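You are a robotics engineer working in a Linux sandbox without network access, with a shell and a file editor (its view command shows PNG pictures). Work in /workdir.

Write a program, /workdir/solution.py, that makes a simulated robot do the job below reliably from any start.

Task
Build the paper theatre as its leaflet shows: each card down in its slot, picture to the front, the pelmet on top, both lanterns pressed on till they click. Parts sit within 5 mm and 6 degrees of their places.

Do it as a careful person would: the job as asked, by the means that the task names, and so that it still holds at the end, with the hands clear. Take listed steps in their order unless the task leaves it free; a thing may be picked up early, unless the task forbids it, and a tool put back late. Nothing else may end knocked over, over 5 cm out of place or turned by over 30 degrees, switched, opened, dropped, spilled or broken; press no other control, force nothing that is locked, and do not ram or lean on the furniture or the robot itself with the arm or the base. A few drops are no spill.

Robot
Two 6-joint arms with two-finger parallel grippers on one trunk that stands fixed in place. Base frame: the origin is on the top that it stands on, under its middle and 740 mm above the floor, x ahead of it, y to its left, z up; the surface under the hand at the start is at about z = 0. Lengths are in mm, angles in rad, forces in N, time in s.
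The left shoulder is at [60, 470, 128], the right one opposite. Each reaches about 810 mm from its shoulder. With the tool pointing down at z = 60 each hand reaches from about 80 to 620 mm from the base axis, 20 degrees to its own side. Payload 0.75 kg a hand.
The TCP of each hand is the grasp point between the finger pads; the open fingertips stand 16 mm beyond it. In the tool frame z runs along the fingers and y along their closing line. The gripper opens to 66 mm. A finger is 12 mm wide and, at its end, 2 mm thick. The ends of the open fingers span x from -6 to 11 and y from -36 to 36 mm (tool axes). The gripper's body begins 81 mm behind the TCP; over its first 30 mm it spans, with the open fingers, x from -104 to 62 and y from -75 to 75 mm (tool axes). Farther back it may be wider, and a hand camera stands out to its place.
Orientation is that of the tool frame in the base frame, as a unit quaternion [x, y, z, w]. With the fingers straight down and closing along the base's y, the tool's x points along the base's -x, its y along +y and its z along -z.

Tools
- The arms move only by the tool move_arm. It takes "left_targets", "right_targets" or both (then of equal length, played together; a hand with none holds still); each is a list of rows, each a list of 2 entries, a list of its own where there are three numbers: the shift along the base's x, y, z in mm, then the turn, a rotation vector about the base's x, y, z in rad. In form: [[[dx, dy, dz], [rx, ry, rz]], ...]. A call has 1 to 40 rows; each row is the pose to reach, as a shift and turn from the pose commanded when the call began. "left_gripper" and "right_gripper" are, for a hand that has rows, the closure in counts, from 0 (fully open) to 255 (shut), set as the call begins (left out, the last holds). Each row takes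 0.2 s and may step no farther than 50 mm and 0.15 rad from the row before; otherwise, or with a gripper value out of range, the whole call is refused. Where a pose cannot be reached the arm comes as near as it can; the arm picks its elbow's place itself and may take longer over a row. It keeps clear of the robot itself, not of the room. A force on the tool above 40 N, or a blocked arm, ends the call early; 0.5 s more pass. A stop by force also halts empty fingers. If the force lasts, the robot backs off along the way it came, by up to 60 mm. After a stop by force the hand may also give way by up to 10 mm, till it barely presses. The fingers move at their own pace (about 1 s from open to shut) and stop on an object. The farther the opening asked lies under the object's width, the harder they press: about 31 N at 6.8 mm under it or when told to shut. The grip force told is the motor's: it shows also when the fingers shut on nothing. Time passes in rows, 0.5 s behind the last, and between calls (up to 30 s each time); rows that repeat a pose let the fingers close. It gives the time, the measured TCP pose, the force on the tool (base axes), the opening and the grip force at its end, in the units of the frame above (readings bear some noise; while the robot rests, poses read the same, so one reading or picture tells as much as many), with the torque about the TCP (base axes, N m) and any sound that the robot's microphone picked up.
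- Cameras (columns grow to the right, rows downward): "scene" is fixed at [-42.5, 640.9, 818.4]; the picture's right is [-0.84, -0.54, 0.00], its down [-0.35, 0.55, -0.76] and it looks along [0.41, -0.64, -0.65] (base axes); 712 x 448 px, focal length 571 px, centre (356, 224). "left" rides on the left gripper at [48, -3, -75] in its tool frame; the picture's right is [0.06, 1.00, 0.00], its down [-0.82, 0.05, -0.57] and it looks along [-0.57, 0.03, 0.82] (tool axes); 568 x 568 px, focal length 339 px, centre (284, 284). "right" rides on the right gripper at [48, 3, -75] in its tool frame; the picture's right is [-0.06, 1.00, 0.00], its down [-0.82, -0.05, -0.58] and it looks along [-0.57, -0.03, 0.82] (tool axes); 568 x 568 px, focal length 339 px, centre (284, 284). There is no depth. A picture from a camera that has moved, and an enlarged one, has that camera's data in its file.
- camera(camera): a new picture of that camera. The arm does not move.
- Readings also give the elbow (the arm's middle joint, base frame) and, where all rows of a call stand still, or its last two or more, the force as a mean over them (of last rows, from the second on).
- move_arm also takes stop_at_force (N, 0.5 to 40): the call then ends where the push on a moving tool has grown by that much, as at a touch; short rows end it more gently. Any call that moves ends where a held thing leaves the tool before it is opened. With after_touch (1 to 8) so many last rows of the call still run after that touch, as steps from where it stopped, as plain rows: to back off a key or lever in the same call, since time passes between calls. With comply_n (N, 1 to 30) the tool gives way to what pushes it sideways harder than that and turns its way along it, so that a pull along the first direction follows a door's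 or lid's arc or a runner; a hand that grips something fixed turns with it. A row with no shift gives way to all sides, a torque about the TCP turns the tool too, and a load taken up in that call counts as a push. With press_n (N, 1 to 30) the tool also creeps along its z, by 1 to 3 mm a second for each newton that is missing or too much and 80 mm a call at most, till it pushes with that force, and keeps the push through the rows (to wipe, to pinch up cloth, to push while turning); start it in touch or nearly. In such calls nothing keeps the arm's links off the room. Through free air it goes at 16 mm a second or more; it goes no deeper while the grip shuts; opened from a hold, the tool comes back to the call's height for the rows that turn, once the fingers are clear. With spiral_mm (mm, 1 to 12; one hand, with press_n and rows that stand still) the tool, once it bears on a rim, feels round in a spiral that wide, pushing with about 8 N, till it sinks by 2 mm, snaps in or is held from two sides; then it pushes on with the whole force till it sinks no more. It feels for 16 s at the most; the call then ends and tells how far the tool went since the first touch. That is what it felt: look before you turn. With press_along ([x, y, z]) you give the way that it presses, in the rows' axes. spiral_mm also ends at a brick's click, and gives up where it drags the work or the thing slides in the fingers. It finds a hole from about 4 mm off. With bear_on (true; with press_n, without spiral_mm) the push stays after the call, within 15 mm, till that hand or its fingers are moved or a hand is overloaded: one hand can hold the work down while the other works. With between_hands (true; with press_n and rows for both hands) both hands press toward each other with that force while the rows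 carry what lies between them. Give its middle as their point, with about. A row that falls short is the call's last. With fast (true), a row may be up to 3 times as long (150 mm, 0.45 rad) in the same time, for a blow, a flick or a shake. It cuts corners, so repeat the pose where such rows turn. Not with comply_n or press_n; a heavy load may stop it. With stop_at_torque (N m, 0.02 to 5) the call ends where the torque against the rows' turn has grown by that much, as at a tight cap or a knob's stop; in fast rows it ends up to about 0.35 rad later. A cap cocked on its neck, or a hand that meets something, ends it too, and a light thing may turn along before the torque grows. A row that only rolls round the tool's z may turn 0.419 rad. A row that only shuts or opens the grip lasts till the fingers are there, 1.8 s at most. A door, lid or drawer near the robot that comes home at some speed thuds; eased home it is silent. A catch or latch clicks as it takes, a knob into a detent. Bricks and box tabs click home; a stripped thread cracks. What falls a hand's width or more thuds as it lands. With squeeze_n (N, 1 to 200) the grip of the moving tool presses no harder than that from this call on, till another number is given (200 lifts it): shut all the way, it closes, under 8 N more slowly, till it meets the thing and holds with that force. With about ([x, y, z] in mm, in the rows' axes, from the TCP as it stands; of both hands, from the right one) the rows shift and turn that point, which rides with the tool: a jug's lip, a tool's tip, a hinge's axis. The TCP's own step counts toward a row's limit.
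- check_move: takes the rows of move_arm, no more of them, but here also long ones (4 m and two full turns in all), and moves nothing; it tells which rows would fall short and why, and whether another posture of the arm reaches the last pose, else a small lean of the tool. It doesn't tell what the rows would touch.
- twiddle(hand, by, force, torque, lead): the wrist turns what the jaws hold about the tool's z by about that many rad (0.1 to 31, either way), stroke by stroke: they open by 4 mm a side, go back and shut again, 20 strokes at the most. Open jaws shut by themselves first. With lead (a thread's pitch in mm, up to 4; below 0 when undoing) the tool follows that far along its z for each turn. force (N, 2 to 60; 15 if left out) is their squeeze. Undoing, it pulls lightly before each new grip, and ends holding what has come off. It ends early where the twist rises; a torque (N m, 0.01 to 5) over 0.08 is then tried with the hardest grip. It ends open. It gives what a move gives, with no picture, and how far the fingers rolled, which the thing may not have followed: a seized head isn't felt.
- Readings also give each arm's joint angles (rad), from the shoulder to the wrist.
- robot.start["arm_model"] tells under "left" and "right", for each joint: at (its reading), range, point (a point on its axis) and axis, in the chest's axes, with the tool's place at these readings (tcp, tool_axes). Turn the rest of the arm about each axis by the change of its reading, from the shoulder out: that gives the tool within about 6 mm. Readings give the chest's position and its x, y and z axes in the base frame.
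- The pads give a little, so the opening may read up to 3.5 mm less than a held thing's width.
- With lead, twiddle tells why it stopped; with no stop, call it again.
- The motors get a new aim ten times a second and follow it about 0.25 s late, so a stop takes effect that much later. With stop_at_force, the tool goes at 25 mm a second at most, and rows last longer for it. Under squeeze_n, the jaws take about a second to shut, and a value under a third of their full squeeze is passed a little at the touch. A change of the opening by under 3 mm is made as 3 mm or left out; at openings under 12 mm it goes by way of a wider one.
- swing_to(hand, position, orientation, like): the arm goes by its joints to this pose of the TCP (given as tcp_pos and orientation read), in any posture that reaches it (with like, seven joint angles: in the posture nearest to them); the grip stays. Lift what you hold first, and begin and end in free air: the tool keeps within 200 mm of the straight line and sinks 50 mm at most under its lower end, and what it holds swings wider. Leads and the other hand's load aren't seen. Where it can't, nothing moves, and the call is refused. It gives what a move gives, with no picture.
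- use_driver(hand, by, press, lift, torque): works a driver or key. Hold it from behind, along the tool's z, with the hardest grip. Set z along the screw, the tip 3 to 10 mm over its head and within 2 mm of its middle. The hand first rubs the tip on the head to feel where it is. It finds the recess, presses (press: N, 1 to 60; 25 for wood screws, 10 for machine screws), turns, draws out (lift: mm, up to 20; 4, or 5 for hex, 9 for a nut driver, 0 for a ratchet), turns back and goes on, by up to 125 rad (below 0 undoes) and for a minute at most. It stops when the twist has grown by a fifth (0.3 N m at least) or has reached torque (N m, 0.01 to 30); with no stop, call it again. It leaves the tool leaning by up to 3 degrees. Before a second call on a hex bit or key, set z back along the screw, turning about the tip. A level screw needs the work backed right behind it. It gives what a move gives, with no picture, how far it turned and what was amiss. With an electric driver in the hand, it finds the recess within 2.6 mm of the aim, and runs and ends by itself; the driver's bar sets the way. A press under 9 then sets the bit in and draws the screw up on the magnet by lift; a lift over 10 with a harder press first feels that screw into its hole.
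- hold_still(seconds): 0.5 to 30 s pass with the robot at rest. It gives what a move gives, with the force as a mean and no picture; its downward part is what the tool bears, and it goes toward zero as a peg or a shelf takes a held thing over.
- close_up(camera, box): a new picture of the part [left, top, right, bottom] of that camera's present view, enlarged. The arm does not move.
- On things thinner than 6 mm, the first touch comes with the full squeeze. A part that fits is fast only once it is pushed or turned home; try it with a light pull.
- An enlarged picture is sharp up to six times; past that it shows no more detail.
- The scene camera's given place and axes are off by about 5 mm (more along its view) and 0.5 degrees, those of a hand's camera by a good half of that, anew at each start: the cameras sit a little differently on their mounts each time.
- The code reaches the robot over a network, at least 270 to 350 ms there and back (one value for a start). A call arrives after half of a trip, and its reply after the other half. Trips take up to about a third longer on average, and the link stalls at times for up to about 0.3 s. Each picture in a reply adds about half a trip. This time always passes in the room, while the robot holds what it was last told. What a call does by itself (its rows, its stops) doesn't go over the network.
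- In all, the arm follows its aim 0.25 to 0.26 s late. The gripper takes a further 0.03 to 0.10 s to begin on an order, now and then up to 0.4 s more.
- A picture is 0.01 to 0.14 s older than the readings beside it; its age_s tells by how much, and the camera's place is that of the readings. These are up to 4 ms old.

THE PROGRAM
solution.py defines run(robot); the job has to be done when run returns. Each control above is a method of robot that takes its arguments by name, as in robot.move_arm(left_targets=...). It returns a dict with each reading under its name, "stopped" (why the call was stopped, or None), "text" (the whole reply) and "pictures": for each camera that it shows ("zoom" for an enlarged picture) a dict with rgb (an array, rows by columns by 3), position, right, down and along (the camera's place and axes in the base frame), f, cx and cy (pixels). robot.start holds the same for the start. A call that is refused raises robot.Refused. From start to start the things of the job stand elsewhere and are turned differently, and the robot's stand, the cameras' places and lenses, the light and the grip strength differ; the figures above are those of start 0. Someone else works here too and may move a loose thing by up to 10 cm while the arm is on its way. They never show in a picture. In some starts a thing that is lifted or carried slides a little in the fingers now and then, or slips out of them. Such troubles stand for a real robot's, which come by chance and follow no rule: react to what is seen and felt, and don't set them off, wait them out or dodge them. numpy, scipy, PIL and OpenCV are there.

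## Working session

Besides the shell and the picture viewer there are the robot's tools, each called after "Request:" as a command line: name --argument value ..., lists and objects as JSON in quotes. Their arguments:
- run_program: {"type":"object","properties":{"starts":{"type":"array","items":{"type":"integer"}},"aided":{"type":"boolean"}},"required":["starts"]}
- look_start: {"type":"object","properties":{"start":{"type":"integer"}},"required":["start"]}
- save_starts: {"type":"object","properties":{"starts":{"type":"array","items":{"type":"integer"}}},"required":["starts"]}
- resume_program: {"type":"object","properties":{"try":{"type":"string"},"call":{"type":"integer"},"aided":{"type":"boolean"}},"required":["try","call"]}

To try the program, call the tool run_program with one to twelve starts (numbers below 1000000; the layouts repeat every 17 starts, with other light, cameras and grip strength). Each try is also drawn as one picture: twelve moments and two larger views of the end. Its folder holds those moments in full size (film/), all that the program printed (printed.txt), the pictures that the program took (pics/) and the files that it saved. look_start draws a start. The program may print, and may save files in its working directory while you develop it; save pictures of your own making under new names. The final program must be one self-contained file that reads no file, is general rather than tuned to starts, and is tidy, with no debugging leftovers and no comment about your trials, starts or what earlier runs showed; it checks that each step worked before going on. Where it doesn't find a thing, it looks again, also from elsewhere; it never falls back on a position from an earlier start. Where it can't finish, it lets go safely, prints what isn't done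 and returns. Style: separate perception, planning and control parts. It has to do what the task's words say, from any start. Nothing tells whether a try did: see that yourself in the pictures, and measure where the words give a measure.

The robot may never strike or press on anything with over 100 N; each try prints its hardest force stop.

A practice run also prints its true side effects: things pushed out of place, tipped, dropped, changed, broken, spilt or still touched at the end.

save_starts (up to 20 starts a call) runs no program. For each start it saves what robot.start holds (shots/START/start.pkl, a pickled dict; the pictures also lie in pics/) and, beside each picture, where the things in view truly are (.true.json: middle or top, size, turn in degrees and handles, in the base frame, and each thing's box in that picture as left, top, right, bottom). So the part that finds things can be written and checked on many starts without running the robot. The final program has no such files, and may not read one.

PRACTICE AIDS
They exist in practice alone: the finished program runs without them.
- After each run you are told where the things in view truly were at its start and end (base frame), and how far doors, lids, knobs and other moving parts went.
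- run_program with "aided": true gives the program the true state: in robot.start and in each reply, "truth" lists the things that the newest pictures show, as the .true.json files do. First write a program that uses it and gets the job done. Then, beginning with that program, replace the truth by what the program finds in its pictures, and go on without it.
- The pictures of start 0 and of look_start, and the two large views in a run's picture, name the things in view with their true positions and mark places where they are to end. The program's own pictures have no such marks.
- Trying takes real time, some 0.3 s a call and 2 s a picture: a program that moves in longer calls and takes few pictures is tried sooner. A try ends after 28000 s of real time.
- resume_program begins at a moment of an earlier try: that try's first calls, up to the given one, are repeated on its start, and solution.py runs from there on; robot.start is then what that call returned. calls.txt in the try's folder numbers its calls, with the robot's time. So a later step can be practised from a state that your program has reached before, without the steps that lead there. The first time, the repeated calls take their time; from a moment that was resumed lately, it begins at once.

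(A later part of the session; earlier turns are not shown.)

View /workdir/view/a.png

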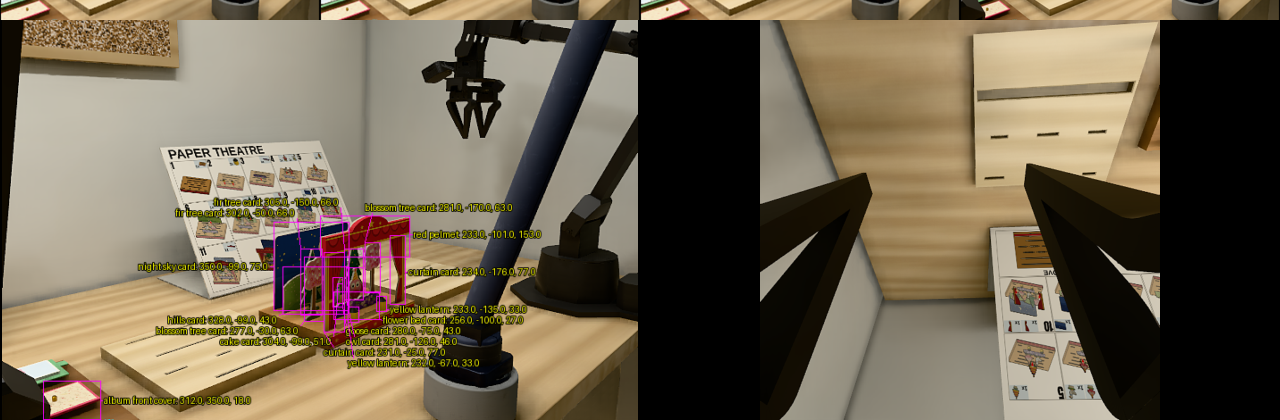

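Request:
run_program --starts '[88,89,90,92,93,94,95,96,97,98,99,100]'

```text
start 88: the program ran to its end; ended at 1225 s after 686 calls; force stops 0; side effects: none; picture: runs/039_start88/film.png
truly, at the start (base frame, mm): flower bed card middle [184.0, 128.0, 21.0], turned -90.0 degrees; goose card middle [234.0, 58.0, 37.0], turned -90.0 degrees; owl card middle [234.0, 198.0, 40.0], turned -90.0 degrees; cake card middle [234.0, 128.0, 45.0], turned -90.0 degrees; hills card middle [289.0, 128.0, 37.0], turned -90.0 degrees; night sky card middle [356.0, 128.0, 69.0], turned -90.0 degrees; blossom tree card middle [288.0, -278.0, 57.0], turned -90.0 degrees; blossom tree card middle [291.0, -418.0, 57.0], turned -90.0 degrees; fir tree card middle [288.0, -348.0, 60.0], turned -90.0 degrees; fir tree card middle [353.0, -423.0, 60.0], turned -90.0 degrees; curtain card middle [352.0, -350.0, 71.0], turned -90.0 degrees; curtain card middle [356.0, -265.0, 71.0], turned -90.0 degrees; red pelmet middle [234.0, -348.0, 25.0], turned -90.0 degrees; yellow lantern middle [190.0, -290.0, 27.0], turned -98.0 degrees; yellow lantern middle [193.0, -354.0, 27.0], turned -86.0 degrees; album leaflet middle [562.0, 550.0, 133.0], turned -90.0 degrees
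truly, at the end (base frame, mm): flower bed card middle [213.0, -110.0, 27.0], turned -90.0 degrees; goose card middle [237.0, -86.0, 43.0], turned -90.0 degrees; owl card middle [237.0, -136.0, 46.0], turned -90.0 degrees; cake card middle [261.0, -110.0, 51.0], turned -90.0 degrees; hills card middle [285.0, -110.0, 43.0], turned -90.0 degrees; night sky card middle [311.0, -110.0, 75.0], turned -90.0 degrees; blossom tree card middle [237.0, -40.0, 63.0], turned -90.0 degrees; blossom tree card middle [237.0, -180.0, 63.0], turned -90.0 degrees; fir tree card middle [261.0, -61.0, 66.0], turned -90.0 degrees; fir tree card middle [261.0, -161.0, 66.0], turned -90.0 degrees; curtain card middle [188.0, -35.0, 77.0], turned -89.0 degrees; curtain card middle [190.0, -186.0, 77.0], turned -89.0 degrees; red pelmet middle [189.0, -111.0, 153.0], turned -89.0 degrees; yellow lantern middle [189.0, -144.0, 33.0], turned -65.0 degrees; yellow lantern middle [189.0, -76.0, 33.0], turned -27.0 degrees; spacer strip middle [312.0, 450.0, 15.0], turned -90.0 degrees
The theatre is built.

start 89: the program ran to its end; ended at 1181 s after 662 calls; force stops 0; side effects: none; picture: runs/039_start89/film.png
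truly, at the start (base frame, mm): flower bed card middle [184.0, 78.0, 21.0], turned -90.0 degrees; goose card middle [234.0, 8.0, 37.0], turned -90.0 degrees; owl card middle [234.0, 148.0, 40.0], turned -90.0 degrees; cake card middle [234.0, 78.0, 45.0], turned -90.0 degrees; hills card middle [289.0, 78.0, 37.0], turned -90.0 degrees; night sky card middle [356.0, 78.0, 69.0], turned -90.0 degrees; blossom tree card middle [287.0, -328.0, 57.0], turned -90.0 degrees; blossom tree card middle [291.0, -468.0, 57.0], turned -90.0 degrees; fir tree card middle [287.0, -398.0, 60.0], turned -90.0 degrees; fir tree card middle [352.0, -473.0, 60.0], turned -90.0 degrees; curtain card middle [352.0, -401.0, 71.0], turned -90.0 degrees; curtain card middle [356.0, -315.0, 71.0], turned -90.0 degrees; red pelmet middle [234.0, -398.0, 25.0], turned -90.0 degrees; yellow lantern middle [186.0, -350.0, 27.0], turned -111.0 degrees; yellow lantern middle [188.0, -436.0, 24.0], turned 177.0 degrees; album leaflet middle [563.0, 500.0, 133.0], turned -90.0 degrees
truly, at the end (base frame, mm): flower bed card middle [213.0, -162.0, 27.0], turned -90.0 degrees; goose card middle [237.0, -138.0, 43.0], turned -90.0 degrees; owl card middle [237.0, -188.0, 46.0], turned -90.0 degrees; cake card middle [261.0, -163.0, 51.0], turned -90.0 degrees; hills card middle [285.0, -163.0, 43.0], turned -90.0 degrees; night sky card middle [306.0, -162.0, 75.0], turned -90.0 degrees; blossom tree card middle [236.0, -93.0, 63.0], turned -90.0 degrees; blossom tree card middle [237.0, -232.0, 63.0], turned -90.0 degrees; fir tree card middle [261.0, -113.0, 66.0], turned -90.0 degrees; fir tree card middle [261.0, -213.0, 66.0], turned -90.0 degrees; curtain card middle [188.0, -87.0,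 77.0], turned -89.0 degrees; curtain card middle [190.0, -237.0, 77.0], turned -89.0 degrees; red pelmet middle [189.0, -162.0, 153.0], turned -89.0 degrees; yellow lantern middle [189.0, -129.0, 33.0], turned -50.0 degrees; yellow lantern middle [189.0, -197.0, 33.0], turned 150.0 degrees; spacer strip middle [312.0, 450.0, 15.0], turned -90.0 degrees
The theatre is built.

start 90: the program ran to its end; ended at 1272 s after 719 calls; force stops 0; side effects: none; picture: runs/039_start90/film.png
truly, at the start (base frame, mm): flower bed card middle [184.0, 178.0, 21.0], turned -90.0 degrees; goose card middle [234.0, 108.0, 37.0], turned -90.0 degrees; owl card middle [234.0, 248.0, 40.0], turned -90.0 degrees; cake card middle [234.0, 178.0, 45.0], turned -90.0 degrees; hills card middle [289.0, 178.0, 37.0], turned -90.0 degrees; night sky card middle [356.0, 178.0, 69.0], turned -90.0 degrees; blossom tree card middle [288.0, -228.0, 57.0], turned -90.0 degrees; blossom tree card middle [291.0, -368.0, 57.0], turned -90.0 degrees; fir tree card middle [288.0, -298.0, 60.0], turned -90.0 degrees; fir tree card middle [353.0, -373.0, 60.0], turned -90.0 degrees; curtain card middle [352.0, -300.0, 71.0], turned -90.0 degrees; curtain card middle [356.0, -215.0, 71.0], turned -90.0 degrees; red pelmet middle [234.0, -298.0, 25.0], turned -90.0 degrees; yellow lantern middle [190.0, -292.0, 27.0], turned -97.0 degrees; yellow lantern middle [194.0, -351.0, 27.0], turned -102.0 degrees; theatre stage middle [249.0, -60.0, 15.0], turned -90.0 degrees
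truly, at the end (base frame, mm): flower bed card middle [213.0, -59.0, 27.0], turned -91.0 degrees; goose card middle [238.0, -34.0, 43.0], turned -91.0 degrees; owl card middle [237.0, -85.0, 46.0], turned -91.0 degrees; cake card middle [261.0, -60.0, 51.0], turned -91.0 degrees; hills card middle [285.0, -60.0, 43.0], turned -91.0 degrees; night sky card middle [306.0, -61.0, 75.0], turned -91.0 degrees; blossom tree card middle [238.0, 11.0, 63.0], turned -91.0 degrees; blossom tree card middle [236.0, -129.0, 63.0], turned -91.0 degrees; fir tree card middle [262.0, -10.0, 66.0], turned -91.0 degrees; fir tree card middle [260.0, -111.0, 66.0], turned -91.0 degrees; curtain card middle [191.0, 17.0, 77.0], turned -90.0 degrees; curtain card middle [189.0, -134.0, 77.0], turned -91.0 degrees; red pelmet middle [191.0, -59.0, 153.0], turned -90.0 degrees; yellow lantern middle [190.0, -25.0, 33.0], turned -70.0 degrees; yellow lantern middle [188.0, -93.0, 33.0], turned -10.0 degrees; spacer strip middle [312.0, 500.0, 15.0], turned -90.0 degrees
The theatre is built.

start 92: the program ran to its end; ended at 1062 s after 587 calls; force stops 0; side effects: none; picture: runs/039_start92/film.png
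truly, at the start (base frame, mm): flower bed card middle [234.0, 178.0, 21.0], turned -90.0 degrees; goose card middle [284.0, 108.0, 37.0], turned -90.0 degrees; owl card middle [284.0, 248.0, 40.0], turned -90.0 degrees; cake card middle [284.0, 178.0, 45.0], turned -90.0 degrees; hills card middle [339.0, 178.0, 37.0], turned -90.0 degrees; night sky card middle [406.0, 178.0, 69.0], turned -90.0 degrees; blossom tree card middle [337.0, -228.0, 57.0], turned -90.0 degrees; blossom tree card middle [341.0, -368.0, 57.0], turned -90.0 degrees; fir tree card middle [337.0, -298.0, 60.0], turned -90.0 degrees; fir tree card middle [402.0, -373.0, 60.0], turned -90.0 degrees; curtain card middle [402.0, -301.0, 71.0], turned -90.0 degrees; curtain card middle [406.0, -215.0, 71.0], turned -90.0 degrees; red pelmet middle [284.0, -298.0, 25.0], turned -90.0 degrees; yellow lantern middle [247.0, -285.0, 27.0], turned -101.0 degrees; yellow lantern middle [232.0, -362.0, 27.0], turned -85.0 degrees; theatre stage middle [299.0, -60.0, 15.0], turned -90.0 degrees
truly, at the end (base frame, mm): flower bed card middle [264.0, -63.0, 27.0], turned -90.0 degrees; goose card middle [288.0, -38.0, 43.0], turned -90.0 degrees; owl card middle [287.0, -89.0, 46.0], turned -91.0 degrees; cake card middle [312.0, -64.0, 51.0], turned -91.0 degrees; hills card middle [335.0, -64.0, 43.0], turned -91.0 degrees; night sky card middle [362.0, -64.0, 75.0], turned -91.0 degrees; blossom tree card middle [288.0, 6.0, 63.0], turned -91.0 degrees; blossom tree card middle [289.0, -134.0, 63.0], turned -91.0 degrees; fir tree card middle [314.0, -14.0, 66.0], turned -91.0 degrees; fir tree card middle [311.0, -114.0, 66.0], turned -91.0 degrees; curtain card middle [240.0, 12.0, 77.0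], turned -90.0 degrees; curtain card middle [240.0, -138.0, 77.0], turned -90.0 degrees; red pelmet middle [241.0, -64.0, 153.0], turned -90.0 degrees; yellow lantern middle [240.0, -29.0, 33.0], turned -40.0 degrees; yellow lantern middle [239.0, -97.0, 33.0], turned -26.0 degrees; spacer strip middle [362.0, 500.0, 15.0], turned -90.0 degrees
The theatre is built.

start 93: the program ran to its end; ended at 1141 s after 659 calls; force stops 1, the hardest at 40 N; side effects: none; picture: runs/039_start93/film.png
truly, at the start (base frame, mm): flower bed card middle [234.0, 178.0, 21.0], turned -90.0 degrees; goose card middle [284.0, 108.0, 37.0], turned -90.0 degrees; owl card middle [284.0, 248.0, 40.0], turned -90.0 degrees; cake card middle [284.0, 178.0, 45.0], turned -90.0 degrees; hills card middle [339.0, 178.0, 37.0], turned -90.0 degrees; night sky card middle [406.0, 178.0, 69.0], turned -90.0 degrees; blossom tree card middle [337.0, -228.0, 57.0], turned -90.0 degrees; blossom tree card middle [341.0, -368.0, 57.0], turned -90.0 degrees; fir tree card middle [337.0, -298.0, 60.0], turned -90.0 degrees; fir tree card middle [402.0, -373.0, 60.0], turned -90.0 degrees; curtain card middle [402.0, -301.0, 71.0], turned -90.0 degrees; curtain card middle [406.0, -215.0, 71.0], turned -90.0 degrees; red pelmet middle [284.0, -298.0, 25.0], turned -90.0 degrees; yellow lantern middle [229.0, -245.0, 27.0], turned -100.0 degrees; yellow lantern middle [229.0, -320.0, 27.0], turned -92.0 degrees; theatre stage middle [299.0, -60.0, 15.0], turned -90.0 degrees
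truly, at the end (base frame, mm): flower bed card middle [263.0, -61.0, 27.0], turned -90.0 degrees; goose card middle [287.0, -35.0, 43.0], turned -90.0 degrees; owl card middle [287.0, -85.0, 46.0], turned -90.0 degrees; cake card middle [310.0, -60.0, 51.0], turned -90.0 degrees; hills card middle [335.0, -60.0, 43.0], turned -90.0 degrees; night sky card middle [361.0, -60.0, 75.0], turned -90.0 degrees; blossom tree card middle [287.0, 10.0, 63.0], turned -90.0 degrees; blossom tree card middle [286.0, -131.0, 63.0], turned -90.0 degrees; fir tree card middle [311.0, -11.0, 66.0], turned -90.0 degrees; fir tree card middle [310.0, -111.0, 66.0], turned -90.0 degrees; curtain card middle [239.0, 15.0, 77.0], turned -89.0 degrees; curtain card middle [239.0, -136.0, 77.0], turned -89.0 degrees; red pelmet middle [239.0, -61.0, 153.0], turned -89.0 degrees; yellow lantern middle [238.0, -95.0, 33.0], turned -70.0 degrees; yellow lantern middle [239.0, -27.0, 33.0], turned -27.0 degrees; thumb nut middle [224.0, 475.0, 12.0], turned -90.0 degrees
The theatre is built.

start 94: the program ran to its end; ended at 1266 s after 687 calls; force stops 0; side effects: none; picture: runs/039_start94/film.png
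truly, at the start (base frame, mm): flower bed card middle [184.0, 128.0, 21.0], turned -90.0 degrees; goose card middle [234.0, 58.0, 37.0], turned -90.0 degrees; owl card middle [234.0, 198.0, 40.0], turned -90.0 degrees; cake card middle [234.0, 128.0, 45.0], turned -90.0 degrees; hills card middle [289.0, 128.0, 37.0], turned -90.0 degrees; night sky card middle [356.0, 128.0, 69.0], turned -90.0 degrees; blossom tree card middle [288.0, -278.0, 57.0], turned -90.0 degrees; blossom tree card middle [291.0, -418.0, 57.0], turned -90.0 degrees; fir tree card middle [288.0, -348.0, 60.0], turned -90.0 degrees; fir tree card middle [353.0, -423.0, 60.0], turned -90.0 degrees; curtain card middle [352.0, -350.0, 71.0], turned -90.0 degrees; curtain card middle [356.0, -265.0, 71.0], turned -90.0 degrees; red pelmet middle [234.0, -348.0, 25.0], turned -90.0 degrees; yellow lantern middle [195.0, -324.0, 27.0], turned -85.0 degrees; yellow lantern middle [181.0, -382.0, 24.0], turned -97.0 degrees; album leaflet middle [562.0, 550.0, 133.0], turned -90.0 degrees
truly, at the end (base frame, mm): flower bed card middle [212.0, -117.0, 27.0], turned -90.0 degrees; goose card middle [235.0, -93.0, 43.0], turned -90.0 degrees; owl card middle [235.0, -142.0, 46.0], turned -90.0 degrees; cake card middle [259.0, -117.0, 51.0], turned -91.0 degrees; hills card middle [283.0, -118.0, 43.0], turned -90.0 degrees; night sky card middle [305.0, -117.0, 75.0], turned -90.0 degrees; blossom tree card middle [236.0, -47.0, 63.0], turned -90.0 degrees; blossom tree card middle [237.0, -187.0, 63.0], turned -90.0 degrees; fir tree card middle [262.0, -68.0, 66.0], turned -90.0 degrees; fir tree card middle [259.0, -167.0, 66.0], turned -90.0 degrees; curtain card middle [188.0, -42.0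, 77.0], turned -89.0 degrees; curtain card middle [188.0, -192.0, 77.0], turned -89.0 degrees; red pelmet middle [189.0, -118.0, 153.0], turned -89.0 degrees; yellow lantern middle [188.0, -83.0, 33.0], turned -25.0 degrees; yellow lantern middle [187.0, -151.0, 33.0], turned 118.0 degrees; album front cover middle [262.0, 350.0, 18.0], turned -90.0 degrees
The theatre is built.

start 95: the program ran to its end; ended at 1156 s after 634 calls; force stops 0; side effects: none; picture: runs/039_start95/film.png
truly, at the start (base frame, mm): flower bed card middle [184.0, 178.0, 21.0], turned -90.0 degrees; goose card middle [234.0, 108.0, 37.0], turned -90.0 degrees; owl card middle [234.0, 248.0, 40.0], turned -90.0 degrees; cake card middle [234.0, 178.0, 45.0], turned -90.0 degrees; hills card middle [289.0, 178.0, 37.0], turned -90.0 degrees; night sky card middle [356.0, 178.0, 69.0], turned -90.0 degrees; blossom tree card middle [287.0, -228.0, 57.0], turned -90.0 degrees; blossom tree card middle [291.0, -368.0, 57.0], turned -90.0 degrees; fir tree card middle [287.0, -298.0, 60.0], turned -90.0 degrees; fir tree card middle [352.0, -373.0, 60.0], turned -90.0 degrees; curtain card middle [352.0, -301.0, 71.0], turned -90.0 degrees; curtain card middle [356.0, -215.0, 71.0], turned -90.0 degrees; red pelmet middle [234.0, -298.0, 25.0], turned -90.0 degrees; yellow lantern middle [189.0, -226.0, 27.0], turned -105.0 degrees; yellow lantern middle [183.0, -326.0, 24.0], turned 149.0 degrees; theatre leaflet middle [529.0, 5.0, 133.0], turned -82.0 degrees
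truly, at the end (base frame, mm): flower bed card middle [213.0, -60.0, 27.0], turned -90.0 degrees; goose card middle [236.0, -34.0, 43.0], turned -90.0 degrees; owl card middle [237.0, -84.0, 46.0], turned -90.0 degrees; cake card middle [261.0, -59.0, 51.0], turned -90.0 degrees; hills card middle [284.0, -59.0, 43.0], turned -90.0 degrees; night sky card middle [311.0, -59.0, 75.0], turned -90.0 degrees; blossom tree card middle [236.0, 11.0, 63.0], turned -90.0 degrees; blossom tree card middle [236.0, -129.0, 63.0], turned -90.0 degrees; fir tree card middle [260.0, -9.0, 66.0], turned -90.0 degrees; fir tree card middle [261.0, -110.0, 66.0], turned -90.0 degrees; curtain card middle [188.0, 16.0, 77.0], turned -89.0 degrees; curtain card middle [190.0, -135.0, 77.0], turned -89.0 degrees; red pelmet middle [190.0, -60.0, 153.0], turned -89.0 degrees; yellow lantern middle [188.0, -26.0, 33.0], turned -77.0 degrees; yellow lantern middle [189.0, -94.0, 33.0], turned 99.0 degrees; spacer strip middle [312.0, 500.0, 15.0], turned -90.0 degrees
The theatre is built.

start 96: the program ran to its end; ended at 1180 s after 649 calls; force stops 0; side effects: none; picture: runs/039_start96/film.png
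truly, at the start (base frame, mm): flower bed card middle [234.0, 128.0, 21.0], turned -90.0 degrees; goose card middle [284.0, 58.0, 37.0], turned -90.0 degrees; owl card middle [284.0, 198.0, 40.0], turned -90.0 degrees; cake card middle [284.0, 128.0, 45.0], turned -90.0 degrees; hills card middle [339.0, 128.0, 37.0], turned -90.0 degrees; night sky card middle [406.0, 128.0, 69.0], turned -90.0 degrees; blossom tree card middle [338.0, -278.0, 57.0], turned -90.0 degrees; blossom tree card middle [341.0, -418.0, 57.0], turned -90.0 degrees; fir tree card middle [338.0, -348.0, 60.0], turned -90.0 degrees; fir tree card middle [403.0, -423.0, 60.0], turned -90.0 degrees; curtain card middle [402.0, -350.0, 71.0], turned -90.0 degrees; curtain card middle [406.0, -265.0, 71.0], turned -90.0 degrees; red pelmet middle [284.0, -348.0, 25.0], turned -90.0 degrees; yellow lantern middle [248.0, -300.0, 24.0], turned -86.0 degrees; yellow lantern middle [249.0, -356.0, 27.0], turned -88.0 degrees; theatre stage middle [299.0, -110.0, 15.0], turned -90.0 degrees
truly, at the end (base frame, mm): flower bed card middle [261.0, -100.0, 27.0], turned -91.0 degrees; goose card middle [285.0, -75.0, 43.0], turned -91.0 degrees; owl card middle [284.0, -125.0, 46.0], turned -91.0 degrees; cake card middle [308.0, -100.0, 51.0], turned -91.0 degrees; hills card middle [334.0, -100.0, 43.0], turned -91.0 degrees; night sky card middle [359.0, -101.0, 75.0], turned -91.0 degrees; blossom tree card middle [285.0, -30.0, 63.0], turned -91.0 degrees; blossom tree card middle [284.0, -170.0, 63.0], turned -91.0 degrees; fir tree card middle [309.0, -50.0, 66.0], turned -91.0 degrees; fir tree card middle [308.0, -151.0, 66.0], turned -90.0 degrees; curtain card middle [237.0, -24.0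, 77.0], turned -90.0 degrees; curtain card middle [237.0, -175.0, 77.0], turned -90.0 degrees; red pelmet middle [238.0, -101.0, 153.0], turned -90.0 degrees; yellow lantern middle [236.0, -134.0, 33.0], turned 123.0 degrees; yellow lantern middle [237.0, -66.0, 33.0], turned 8.0 degrees; spacer strip middle [362.0, 450.0, 15.0], turned -90.0 degrees
The theatre is built.

start 97: the program ran to its end; ended at 1047 s after 597 calls; force stops 0; side effects: none; picture: runs/039_start97/film.png
truly, at the start (base frame, mm): flower bed card middle [234.0, 128.0, 21.0], turned -90.0 degrees; goose card middle [284.0, 58.0, 37.0], turned -90.0 degrees; owl card middle [284.0, 198.0, 40.0], turned -90.0 degrees; cake card middle [284.0, 128.0, 45.0], turned -90.0 degrees; hills card middle [339.0, 128.0, 37.0], turned -90.0 degrees; night sky card middle [406.0, 128.0, 69.0], turned -90.0 degrees; blossom tree card middle [338.0, -278.0, 57.0], turned -90.0 degrees; blossom tree card middle [341.0, -418.0, 57.0], turned -90.0 degrees; fir tree card middle [338.0, -348.0, 60.0], turned -90.0 degrees; fir tree card middle [403.0, -423.0, 60.0], turned -90.0 degrees; curtain card middle [402.0, -350.0, 71.0], turned -90.0 degrees; curtain card middle [406.0, -265.0, 71.0], turned -90.0 degrees; red pelmet middle [284.0, -348.0, 25.0], turned -90.0 degrees; yellow lantern middle [244.0, -270.0, 27.0], turned -101.0 degrees; yellow lantern middle [245.0, -376.0, 27.0], turned -86.0 degrees; spacer strip middle [362.0, 450.0, 15.0], turned -90.0 degrees
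truly, at the end (base frame, mm): flower bed card middle [263.0, -110.0, 27.0], turned -90.0 degrees; goose card middle [287.0, -86.0, 43.0], turned -90.0 degrees; owl card middle [287.0, -135.0, 46.0], turned -90.0 degrees; cake card middle [311.0, -110.0, 51.0], turned -90.0 degrees; hills card middle [335.0, -110.0, 43.0], turned -90.0 degrees; night sky card middle [362.0, -110.0, 75.0], turned -90.0 degrees; blossom tree card middle [287.0, -40.0, 63.0], turned -90.0 degrees; blossom tree card middle [287.0, -181.0, 63.0], turned -90.0 degrees; fir tree card middle [311.0, -60.0, 66.0], turned -90.0 degrees; fir tree card middle [311.0, -161.0, 66.0], turned -90.0 degrees; curtain card middle [238.0, -35.0, 77.0], turned -89.0 degrees; curtain card middle [240.0, -185.0, 77.0], turned -89.0 degrees; red pelmet middle [239.0, -111.0, 153.0], turned -89.0 degrees; yellow lantern middle [239.0, -144.0, 33.0], turned -69.0 degrees; yellow lantern middle [239.0, -76.0, 33.0], turned -26.0 degrees; green album page middle [400.0, 345.0, 16.0], turned -90.0 degrees
The theatre is built.

start 98: the program ran to its end; ended at 1090 s after 499 calls; force stops 0; side effects: none; picture: runs/039_start98/film.png
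truly, at the start (base frame, mm): flower bed card middle [184.0, 128.0, 21.0], turned -90.0 degrees; goose card middle [234.0, 58.0, 37.0], turned -90.0 degrees; owl card middle [234.0, 198.0, 40.0], turned -90.0 degrees; cake card middle [234.0, 128.0, 45.0], turned -90.0 degrees; hills card middle [289.0, 128.0, 37.0], turned -90.0 degrees; night sky card middle [356.0, 128.0, 69.0], turned -90.0 degrees; blossom tree card middle [287.0, -278.0, 57.0], turned -90.0 degrees; blossom tree card middle [291.0, -418.0, 57.0], turned -90.0 degrees; fir tree card middle [287.0, -348.0, 60.0], turned -90.0 degrees; fir tree card middle [352.0, -423.0, 60.0], turned -90.0 degrees; curtain card middle [352.0, -351.0, 71.0], turned -90.0 degrees; curtain card middle [356.0, -265.0, 71.0], turned -90.0 degrees; red pelmet middle [234.0, -348.0, 25.0], turned -90.0 degrees; yellow lantern middle [179.0, -270.0, 27.0], turned -95.0 degrees; yellow lantern middle [188.0, -366.0, 27.0], turned -96.0 degrees; album leaflet middle [563.0, 550.0, 133.0], turned -90.0 degrees
truly, at the end (base frame, mm): flower bed card middle [184.0, 128.0, 21.0], turned -90.0 degrees; goose card middle [234.0, 58.0, 37.0], turned -90.0 degrees; owl card middle [234.0, 198.0, 40.0], turned -90.0 degrees; cake card middle [234.0, 128.0, 45.0], turned -90.0 degrees; hills card middle [289.0, 128.0, 37.0], turned -90.0 degrees; night sky card middle [356.0, 128.0, 69.0], turned -90.0 degrees; blossom tree card middle [287.0, -278.0, 57.0], turned -90.0 degrees; blossom tree card middle [291.0, -418.0, 57.0], turned -90.0 degrees; fir tree card middle [287.0, -348.0, 60.0], turned -90.0 degrees; fir tree card middle [352.0, -423.0, 60.0], turned -90.0 degrees; curtain card middle [352.0, -351.0, 71.0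], turned -90.0 degrees; curtain card middle [356.0, -265.0, 71.0], turned -90.0 degrees; red pelmet middle [234.0, -348.0, 25.0], turned -90.0 degrees; yellow lantern middle [179.0, -270.0, 27.0], turned -95.0 degrees; yellow lantern middle [194.0, -317.0, 27.0], turned -96.0 degrees; album front cover middle [262.0, 350.0, 18.0], turned -90.0 degrees
Stopped: the lantern is not seen in the hand. Not done: lantern, lantern, flower bed, goose, owl, cake, row of hills, fir tree, fir tree, blossom tree, blossom tree, night sky, left curtain, right curtain, pelmet.

start 99: the program ran to its end; ended at 1141 s after 627 calls; force stops 0; side effects: none; picture: runs/039_start99/film.png
truly, at the start (base frame, mm): flower bed card middle [234.0, 128.0, 21.0], turned -90.0 degrees; goose card middle [284.0, 58.0, 37.0], turned -90.0 degrees; owl card middle [284.0, 198.0, 40.0], turned -90.0 degrees; cake card middle [284.0, 128.0, 45.0], turned -90.0 degrees; hills card middle [339.0, 128.0, 37.0], turned -90.0 degrees; night sky card middle [406.0, 128.0, 69.0], turned -90.0 degrees; blossom tree card middle [337.0, -278.0, 57.0], turned -90.0 degrees; blossom tree card middle [341.0, -418.0, 57.0], turned -90.0 degrees; fir tree card middle [337.0, -348.0, 60.0], turned -90.0 degrees; fir tree card middle [402.0, -423.0, 60.0], turned -90.0 degrees; curtain card middle [402.0, -351.0, 71.0], turned -90.0 degrees; curtain card middle [406.0, -265.0, 71.0], turned -90.0 degrees; red pelmet middle [284.0, -348.0, 25.0], turned -90.0 degrees; yellow lantern middle [236.0, -318.0, 24.0], turned 106.0 degrees; yellow lantern middle [243.0, -383.0, 27.0], turned -85.0 degrees; spacer strip middle [362.0, 450.0, 15.0], turned -90.0 degrees
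truly, at the end (base frame, mm): flower bed card middle [263.0, -110.0, 27.0], turned -90.0 degrees; goose card middle [287.0, -85.0, 43.0], turned -90.0 degrees; owl card middle [287.0, -136.0, 46.0], turned -90.0 degrees; cake card middle [311.0, -110.0, 51.0], turned -89.0 degrees; hills card middle [334.0, -109.0, 43.0], turned -90.0 degrees; night sky card middle [362.0, -109.0, 75.0], turned -90.0 degrees; blossom tree card middle [287.0, -40.0, 63.0], turned -90.0 degrees; blossom tree card middle [287.0, -180.0, 63.0], turned -90.0 degrees; fir tree card middle [311.0, -60.0, 66.0], turned -90.0 degrees; fir tree card middle [311.0, -160.0, 66.0], turned -90.0 degrees; curtain card middle [239.0, -34.0, 77.0], turned -89.0 degrees; curtain card middle [241.0, -185.0, 77.0], turned -89.0 degrees; red pelmet middle [241.0, -111.0, 153.0], turned -89.0 degrees; yellow lantern middle [239.0, -144.0, 33.0], turned 103.0 degrees; yellow lantern middle [239.0, -76.0, 33.0], turned 8.0 degrees; album front cover middle [312.0, 350.0, 18.0], turned -90.0 degrees
The theatre is built.

start 100: the program ran to its end; ended at 1205 s after 670 calls; force stops 1, the hardest at 40 N; side effects: none; picture: runs/039_start100/film.png
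truly, at the start (base frame, mm): flower bed card middle [234.0, 128.0, 21.0], turned -90.0 degrees; goose card middle [284.0, 58.0, 37.0], turned -90.0 degrees; owl card middle [284.0, 198.0, 40.0], turned -90.0 degrees; cake card middle [284.0, 128.0, 45.0], turned -90.0 degrees; hills card middle [339.0, 128.0, 37.0], turned -90.0 degrees; night sky card middle [406.0, 128.0, 69.0], turned -90.0 degrees; blossom tree card middle [338.0, -278.0, 57.0], turned -90.0 degrees; blossom tree card middle [341.0, -418.0, 57.0], turned -90.0 degrees; fir tree card middle [338.0, -348.0, 60.0], turned -90.0 degrees; fir tree card middle [403.0, -423.0, 60.0], turned -90.0 degrees; curtain card middle [402.0, -350.0, 71.0], turned -90.0 degrees; curtain card middle [406.0, -265.0, 71.0], turned -90.0 degrees; red pelmet middle [284.0, -348.0, 25.0], turned -90.0 degrees; yellow lantern middle [231.0, -317.0, 24.0], turned -63.0 degrees; yellow lantern middle [243.0, -381.0, 27.0], turned -114.0 degrees; spacer strip middle [362.0, 450.0, 15.0], turned -90.0 degrees
truly, at the end (base frame, mm): flower bed card middle [265.0, -114.0, 27.0], turned -90.0 degrees; goose card middle [289.0, -88.0, 43.0], turned -90.0 degrees; owl card middle [288.0, -139.0, 46.0], turned -90.0 degrees; cake card middle [313.0, -114.0, 51.0], turned -91.0 degrees; hills card middle [337.0, -114.0, 43.0], turned -90.0 degrees; night sky card middle [363.0, -114.0, 75.0], turned -90.0 degrees; blossom tree card middle [289.0, -44.0, 63.0], turned -91.0 degrees; blossom tree card middle [288.0, -184.0, 63.0], turned -90.0 degrees; fir tree card middle [313.0, -64.0, 66.0], turned -90.0 degrees; fir tree card middle [312.0, -164.0, 66.0], turned -90.0 degrees; curtain card middle [241.0, -38.0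, 77.0], turned -90.0 degrees; curtain card middle [241.0, -188.0, 77.0], turned -90.0 degrees; red pelmet middle [241.0, -114.0, 153.0], turned -90.0 degrees; yellow lantern middle [240.0, -148.0, 33.0], turned 100.0 degrees; yellow lantern middle [241.0, -80.0, 33.0], turned -58.0 degrees; album front cover middle [312.0, 350.0, 18.0], turned -90.0 degrees
The theatre is built.
```

```bash
cd /workdir && ls runs | tail -20 && head -80 runs/039_start98/notes.txt && cat runs/039_start98/printed.txt
```

```text
038_start81
038_start82
038_start83
038_start84
038_start85
038_start86
038_start87
038_start91
039_start100
039_start88
039_start89
039_start90
039_start92
039_start93
039_start94
039_start95
039_start96
039_start97
039_start98
039_start99
[18] calibrate right [ 247.11 -111.09   22.  ] [3.53 4.84 5.06 3.91 2.88 2.72 3.95]
[33] calibrate left [ 254.77 -110.35   22.  ] [4.81 6.45 5.54 5.09 4.79 4.85 5.19]
[35]   stage [-0.32 -0.46  0.41 -0.05  0.04  0.02] 1.00 362
[37] rack 0 [266.24 127.19  15.55] 0.83
[39] rack 1 [ 265.46 -348.82   15.09] 0.77
[41]   lantern [ 185.41 -367.46   23.  ] [0. 0. 1.] 0.82
[41]   lantern [ 239.85 -348.79   24.  ] [ 0.06 -1.    0.  ] -0.64
[41]   lantern [ 176.49 -271.28   23.  ] [0. 0. 1.] 0.65
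[42] plan lantern right tilt 0.00 56.00
[46]   sighted [235.41  61.03   1.  ] -0.13
[46] FAULT a lantern is not where it was 
[50]   stage [ 0.45 -0.09  0.99 -0.29  0.03 -0.09] 0.99 390
[52]   lantern [ 228.12 -349.17   24.  ] [-1.   -0.05  0.  ] -0.60
[52]   lantern [ 188.46 -314.19   23.  ] [0. 0. 1.] 0.73
[52]   lantern [ 175.68 -271.37   23.  ] [0. 0. 1.] 0.64
[52] plan lantern right tilt 0.00 56.00
[56]   sighted [ 0.96 -0.17  0.  ] 0.84
[58]     lower [-0.85 -0.71 26.67] 0.00 [ 1.6 -0.8  8.3]
[59]     lower [-1.28  0.13 23.26] 0.00 [ 0.5 -1.9  7.8]
[60]     lower [-0.58  0.32 19.86] 0.00 [-0.6  0.6  7.2]
[61]     lower [ 0.16  0.67 16.54] 0.00 [0.  0.2 7.9]
[62]     lower [ 0.24  0.38 14.44] 0.90 [0.2 0.  8.7]
[63]     lower [-0.08 -0.3  10.73] 0.00 [-1.   0.1  7.7]
[64]     lower [-0.17 -0.52  8.34] 0.61 [-0.2 -0.7  8.2]
[65]     lower [0.41 0.09 5.53] 0.80 [-0.1  1.6  8.3]
[66]     lower [-0.04  0.15  2.11] 0.00 [-0.1  0.5  7.4]
[67]     lower [-0.03  0.03 -1.08] 0.00 [-0.9  0.1  8.3]
[68] gripped 14.70 [ 0.38  0.38  1.87  0.   -0.28 -0.23]
[72]   stage [-0.87  0.12  0.06 -0.13  0.05  0.02] 1.00 365
[74]   stage [ 0.56  0.12  0.07 -0.02  0.07 -0.07] 0.99 98
[75]   peg [-0.01 -0.42] 1.00
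[75]   held [ 0.08  0.43 -0.56  2.24  0.    0.  ] 0.30
[75] FAULT the lantern is not seen in the hand 
[80]     lower [-1.4  -0.11 17.17] 0.00 [-0.5  0.9  7.7]
[81]     lower [-0.14 -0.14 13.89] 0.00 [-0.1 -0.2  7.8]
[82]     lower [ 0.43 -0.13 11.28] 0.00 [-0.6  1.4  7.7]
[83]     lower [ 0.22 -0.02  8.87] 0.00 [-0.3  0.9  8. ]
[84]     lower [ 0.2  -0.2   6.47] 0.00 [0.6 0.1 7.6]
[85]     lower [-0.03 -0.78  2.86] 0.00 [0.9 0.6 8.4]
[86]     lower [-0.04 -0.77  0.96] 1.10 [-0.5  0.8 12.9]
[87]     lower [-0.01 -0.6   0.13] 2.22 [-2.1 -6.  21.8]
[91]   stage [ 0.83  0.11  0.97 -0.26  0.09  0.06] 0.99 391
[93]   lantern [ 176.45 -271.75   23.  ] [0. 0. 1.] 0.70
[93]   lantern [ 189.17 -315.48   23.  ] [0. 0. 1.] 0.81
[93]   lantern [ 229.12 -349.65   24.  ] [-0.98  0.21  0.  ] -0.61
[93] plan lantern right tilt 0.00 56.00
[97]   sighted [0.3  0.21 0.  ] 0.82
[99]     lower [-0.15 -0.8  27.08] 0.00 [-0.4  0.5  7.9]
[100]     lower [ 0.44 -0.08 24.07] 0.00 [-1.1 -0.1  7.4]
[101]     lower [ 0.02 -0.57 20.66] 0.00 [0.3 0.5 6.9]
[102]     lower [ 0.14 -0.19 18.87] 0.00 [0.3 1.2 7.2]
[103]     lower [ 0.22  0.03 15.16] 0.00 [0.3 0.5 8.3]
[104]     lower [ 0.6   0.15 12.36] 0.00 [0.5 0.  7.6]
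[105]     lower [ 0.54 -0.    8.94] 0.00 [ 0.5 -1.   7.5]
[106]     lower [-0.57 -0.84  6.46] 0.00 [ 0.5 -0.7  7.3]
[107]     lower [ 0.33 -0.1   3.04] 0.00 [ 1.3 -0.1  8. ]
[108]     lower [ 0.02 -0.09 -0.07] 0.00 [0.3 0.4 7.8]
[109] gripped 14.80 [-0.13  0.86  1.08 -0.01 -0.02  0.29]
[113]   stage [-0.56 -0.15  0.65 -0.2  -0.02 -0.07] 1.00 365
[115]   stage [ 0.51  0.17  0.04 -0.01  0.04 -0.02] 0.97 100
[116]   peg [ 0.26 -0.23] 0.92
[116]   held [-0.09  0.56 -0.48  2.18  0.    0.  ] 0.24
[116] FAULT the lantern is not seen in the hand 
[121]     lower [-0.36 -1.86 17.58] 0.00 [-0.7  0.9  7.9]
[122]     lower [ 0.39 -1.16 14.98] 0.00 [ 0.4 -0.6  7.2]
[123]     lower [ 0.7  -0.83 11.86] 0.00 [ 1.  -1.7  8.6]
[124]     lower [-0.05 -0.83  8.66] 0.00 [ 0.3 -0.5  8.1]
[125]     lower [0.57 0.   5.95] 0.28 [ 0.8 -0.8  9.3]
[126]     lower [-0.35 -0.68  2.94] 0.00 [-0.7  0.6  7.2]
[127]     lower [-0.07 -0.57  0.64] 0.69 [-0.9 -0.2 13.8]
[131]   stage [ 0.72  0.04  0.77 -0.27  0.09  0.08] 0.99 389
[133]   lantern [ 226.09 -348.78   24.  ] [-1.    0.03  0.  ] -0.45
[133]   lantern [ 188.73 -315.79   23.  ] [0. 0. 1.] 0.76
[133]   lantern [ 176.13 -271.56   23.  ] [0. 0. 1.] 0.62
[133]   lantern [ 406.93 -288.04   24.  ] [-0.99 -0.14  0.  ] -0.49
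[133] plan lantern right tilt 0.00 56.00
[137]   sighted [ 0.97 -0.03  0.  ] 0.84
[139]     lower [-0.67 -0.64 26.62] 0.00 [-1.5  0.1  6.6]
[140]     lower [ 0.31  0.47 23.81] 0.00 [-2.   0.7  7.7]
[141]     lower [ 0.49  0.49 20.6 ] 0.00 [-1.8  2.1  7.5]
Stopped: the lantern is not seen in the hand. Not done: lantern, lantern, flower bed, goose, owl, cake, row of hills, fir tree, fir tree, blossom tree, blossom tree, night sky, left curtain, right curtain, pelmet.
```

```bash
cd /workdir && cat src/f_percept2.py
```

```text
def ramp(values, start, end):
    return np.clip((values - start) / (end - start), 0, 1)


class LanternView:
    """How much each pixel of a view looks like a lantern's yellow body, and like its black cap, from -1 to 1.
    Where a lantern is known to be near a pose, its own colour there tells it from the shadows round it."""

    def __init__(self, view, near=None):
        self.view, self.scale = view, int(np.ceil(1000 / view.focal))
        enlarged = cv2.resize(cv2.GaussianBlur(view.rgb, (0, 0), 0.5), None, fx=self.scale, fy=self.scale)
        red, green, blue = (enlarged.transpose(2, 0, 1) + 3) / float(np.percentile(view.rgb[..., 0], 90))
        paleness, vividness, limits = blue / green, green - blue, np.array([0.56, 0.34])
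        if near is not None:
            outline = cv2.convexHull((self.scale * view.project(apply(near, LANTERN.body))).astype(np.int32))
            body = cv2.fillConvexPoly(np.zeros(red.shape, np.uint8), outline, 1) > 0
            own = np.median(paleness[body & (vividness >= np.percentile(vividness[body], 70))])
            limits = np.minimum(limits, own + [0.16, 0.06])
        yellow = np.minimum.reduce([ramp(paleness, *limits.tolist()), ramp(np.abs(green / red - 0.8), 0.24, 0.14),
                                    ramp(vividness, 0.1, 0.22)])
        self.vivid = (yellow > 0.5) & (vividness > 0.3)    # the boards' shaded sides are a duller yellow
        self.looks = [2 * yellow - 1, 2 * ramp(red, 0.55, 0.3) - 1]

    def spots(self):
        """The middles of the yellow patches."""
        _, _, stats, middles = cv2.connectedComponentsWithStats(self.vivid.astype(np.uint8))
        return (middles[1:][stats[1:, cv2.CC_STAT_AREA] > 12 * self.scale ** 2] + 0.5) / self.scale

    def cover(self, where):
        """For the body and the cap of a lantern at this pose: the sum of the looks that it covers, and its area."""
        relative = inverse(self.view.camera) @ where
        outlines = [self.scale * self.view.pixels(apply(relative, points)).clip(-100, 700)
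                    for points in [LANTERN.body] + LANTERN.cap]
        low = np.floor(np.vstack(outlines).min(0)) - 2
        size = (np.vstack(outlines).max(0) + 3 - low).astype(int)
        masks = np.zeros((2, size[1], size[0]), np.uint8)
        for index in (0, 1, 2) if inverse(relative)[2, 3] > LANTERN.body[:, 2].max() else (1, 2, 0):
            hull = cv2.convexHull(np.round((outlines[index] - low - 0.5) * 16).astype(np.int32))
            for layer, mask in enumerate(masks):
                cv2.fillConvexPoly(mask, hull, int(layer == min(index, 1)), cv2.LINE_8, 4)
        seen = [cv2.warpAffine(looks, np.c_[np.eye(2), -low], size) for looks in self.looks]
        return (masks * seen).sum((1, 2), float) / self.scale ** 2, masks.sum((1, 2)) / self.scale ** 2

    def gain(self, where):
        return self.cover(where)[0].sum()


def climb(score, steps):
    """The values near zero that score best."""
    simplex = np.r_[np.zeros((1, len(steps))), np.diag(steps)]
    options = {'initial_simplex': simplex, 'xatol': 0.02, 'fatol': np.inf, 'maxfev': 300}
    return minimize(lambda values: -score(values), simplex[0], method='Nelder-Mead', options=options).x


def resting(x, y, floor, heading=None):
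    """The pose of a lantern with the middle of its body here: standing, or lying with its cap this way."""
    if heading is None:
        return pose([x, y, floor])
    return placement(x, y, heading, floor + LANTERN.thickness / 2) @ pose(-X * 7, turn(Y * np.pi / 2))


def fit_resting(looks, x, y, floor):
    """The pose of a lantern that rests near here, and how well it explains the picture."""
    def lying(heading):
        return lambda change: resting(x + change[0], y + change[1], floor, heading + change[2] / 10)

    def standing(change):
        return resting(x + change[0], y + change[1], floor)

    def fitted(guess, steps):
        return guess(climb(lambda change: looks.gain(guess(change)), steps))

    guesses = sorted(map(lying, np.arange(12) * np.pi / 6), key=lambda guess: -looks.gain(guess(np.zeros(3))))
    best = max([fitted(guess, [2, 2, 2]) for guess in guesses[:3]] + [fitted(standing, [2, 2])], key=looks.gain)
    gains, areas = looks.cover(best)
    return best, ((gains + 0.1 * areas.sum()) / (areas + 0.1 * areas.sum())).min()


def find_lanterns(view, floors_at, near, reach):
    """The poses of the lanterns that rest within this reach of a point, the clearest first."""
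    looks, found = LanternView(view), []
    for spot, floor in itertools.product(looks.spots(), (STAGE_TOP, RACK_TOP, 0.0)):
        point = view.point_at(spot, floor + 7)
        if floor in floors_at(point) and np.linalg.norm((point - near)[:2]) < reach:
            found.append(fit_resting(looks, *point[:2], floor))
            note('  lantern', apply(found[-1][0], Z * 7), found[-1][0][:3, 2], found[-1][1])
    poses = []
    for where, share in sorted(found, key=lambda entry: -entry[1]):
        if share > 0.3 and all(np.linalg.norm(where[:3, 3] - other[:3, 3]) > 15 for other in poses):
            poses.append(where)
    return poses


def rest_alike(one, other):
    return one[:3, 2] @ other[:3, 2] > 0.9 and abs(one[2, 3] - other[2, 3]) < 1


def find_lantern_again(view, floors_at, supposed):
    """The pose of a lantern that was seen from afar, and how well it explains the picture. Where it seems to rest
    otherwise, a shadow may have been taken for its body, so its own colour decides."""
    middle = apply(supposed, Z * 7)
    for near in (None, supposed):
        looks = LanternView(view, near)
        fits = [fit_resting(looks, *middle[:2], floor) for floor in floors_at(middle)]
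        found, share = max(fits, key=lambda fit: looks.gain(fit[0]))
        if rest_alike(found, supposed):
            break
    return found, share


def find_held_lantern(views, tool, hold):
    """The pose of a lantern in the tool's frame, and how well it explains the views."""
    looks = [LanternView(view, tool @ hold) for view in views]
    pinch = pose(apply(inverse(hold), FINGERTIP) + Z * 4)

    def slid(change):
        return hold @ pinch @ pose(change[:3], turn(X * change[3] / 10)) @ inverse(pinch)

    def gain(change):
        covered = [each.cover(tool @ slid(change))[0][0] / pixels_per_mm(each.view, tool @ hold) ** 2 for each in looks]
        return sum(covered) - 0.3 * change @ change

    change = climb(gain, [1, 1.5, 1.5, 1])
    change += climb(lambda more: gain(change + more), [0.4] * 4)
    gains, areas = looks[0].cover(tool @ slid(change))
    return slid(change), gains[0] / areas[0]


def find_peg(view, near):
    """How far a peg stands from where it is expected, across the line of sight."""
    right = unit(np.cross(apply(inverse(near), view.camera[:3, 3]), -Z)) * PEG_RADIUS
    sides = Edges.of([[right + Z, right + Z * 7], [Z * 7 - right, Z - right]], 0.5)
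    fit = refine([sight_of(view, sides, near)], spread([0.7, 0.7, 0.01], 0.001), radius=pixels_per_mm(view, near))
    note('  peg', fit.unknowns[:2], fit.shares[0])
    return near[:3, :3] @ fit.unknowns[:3] * (fit.shares[0] > 0.6)
```

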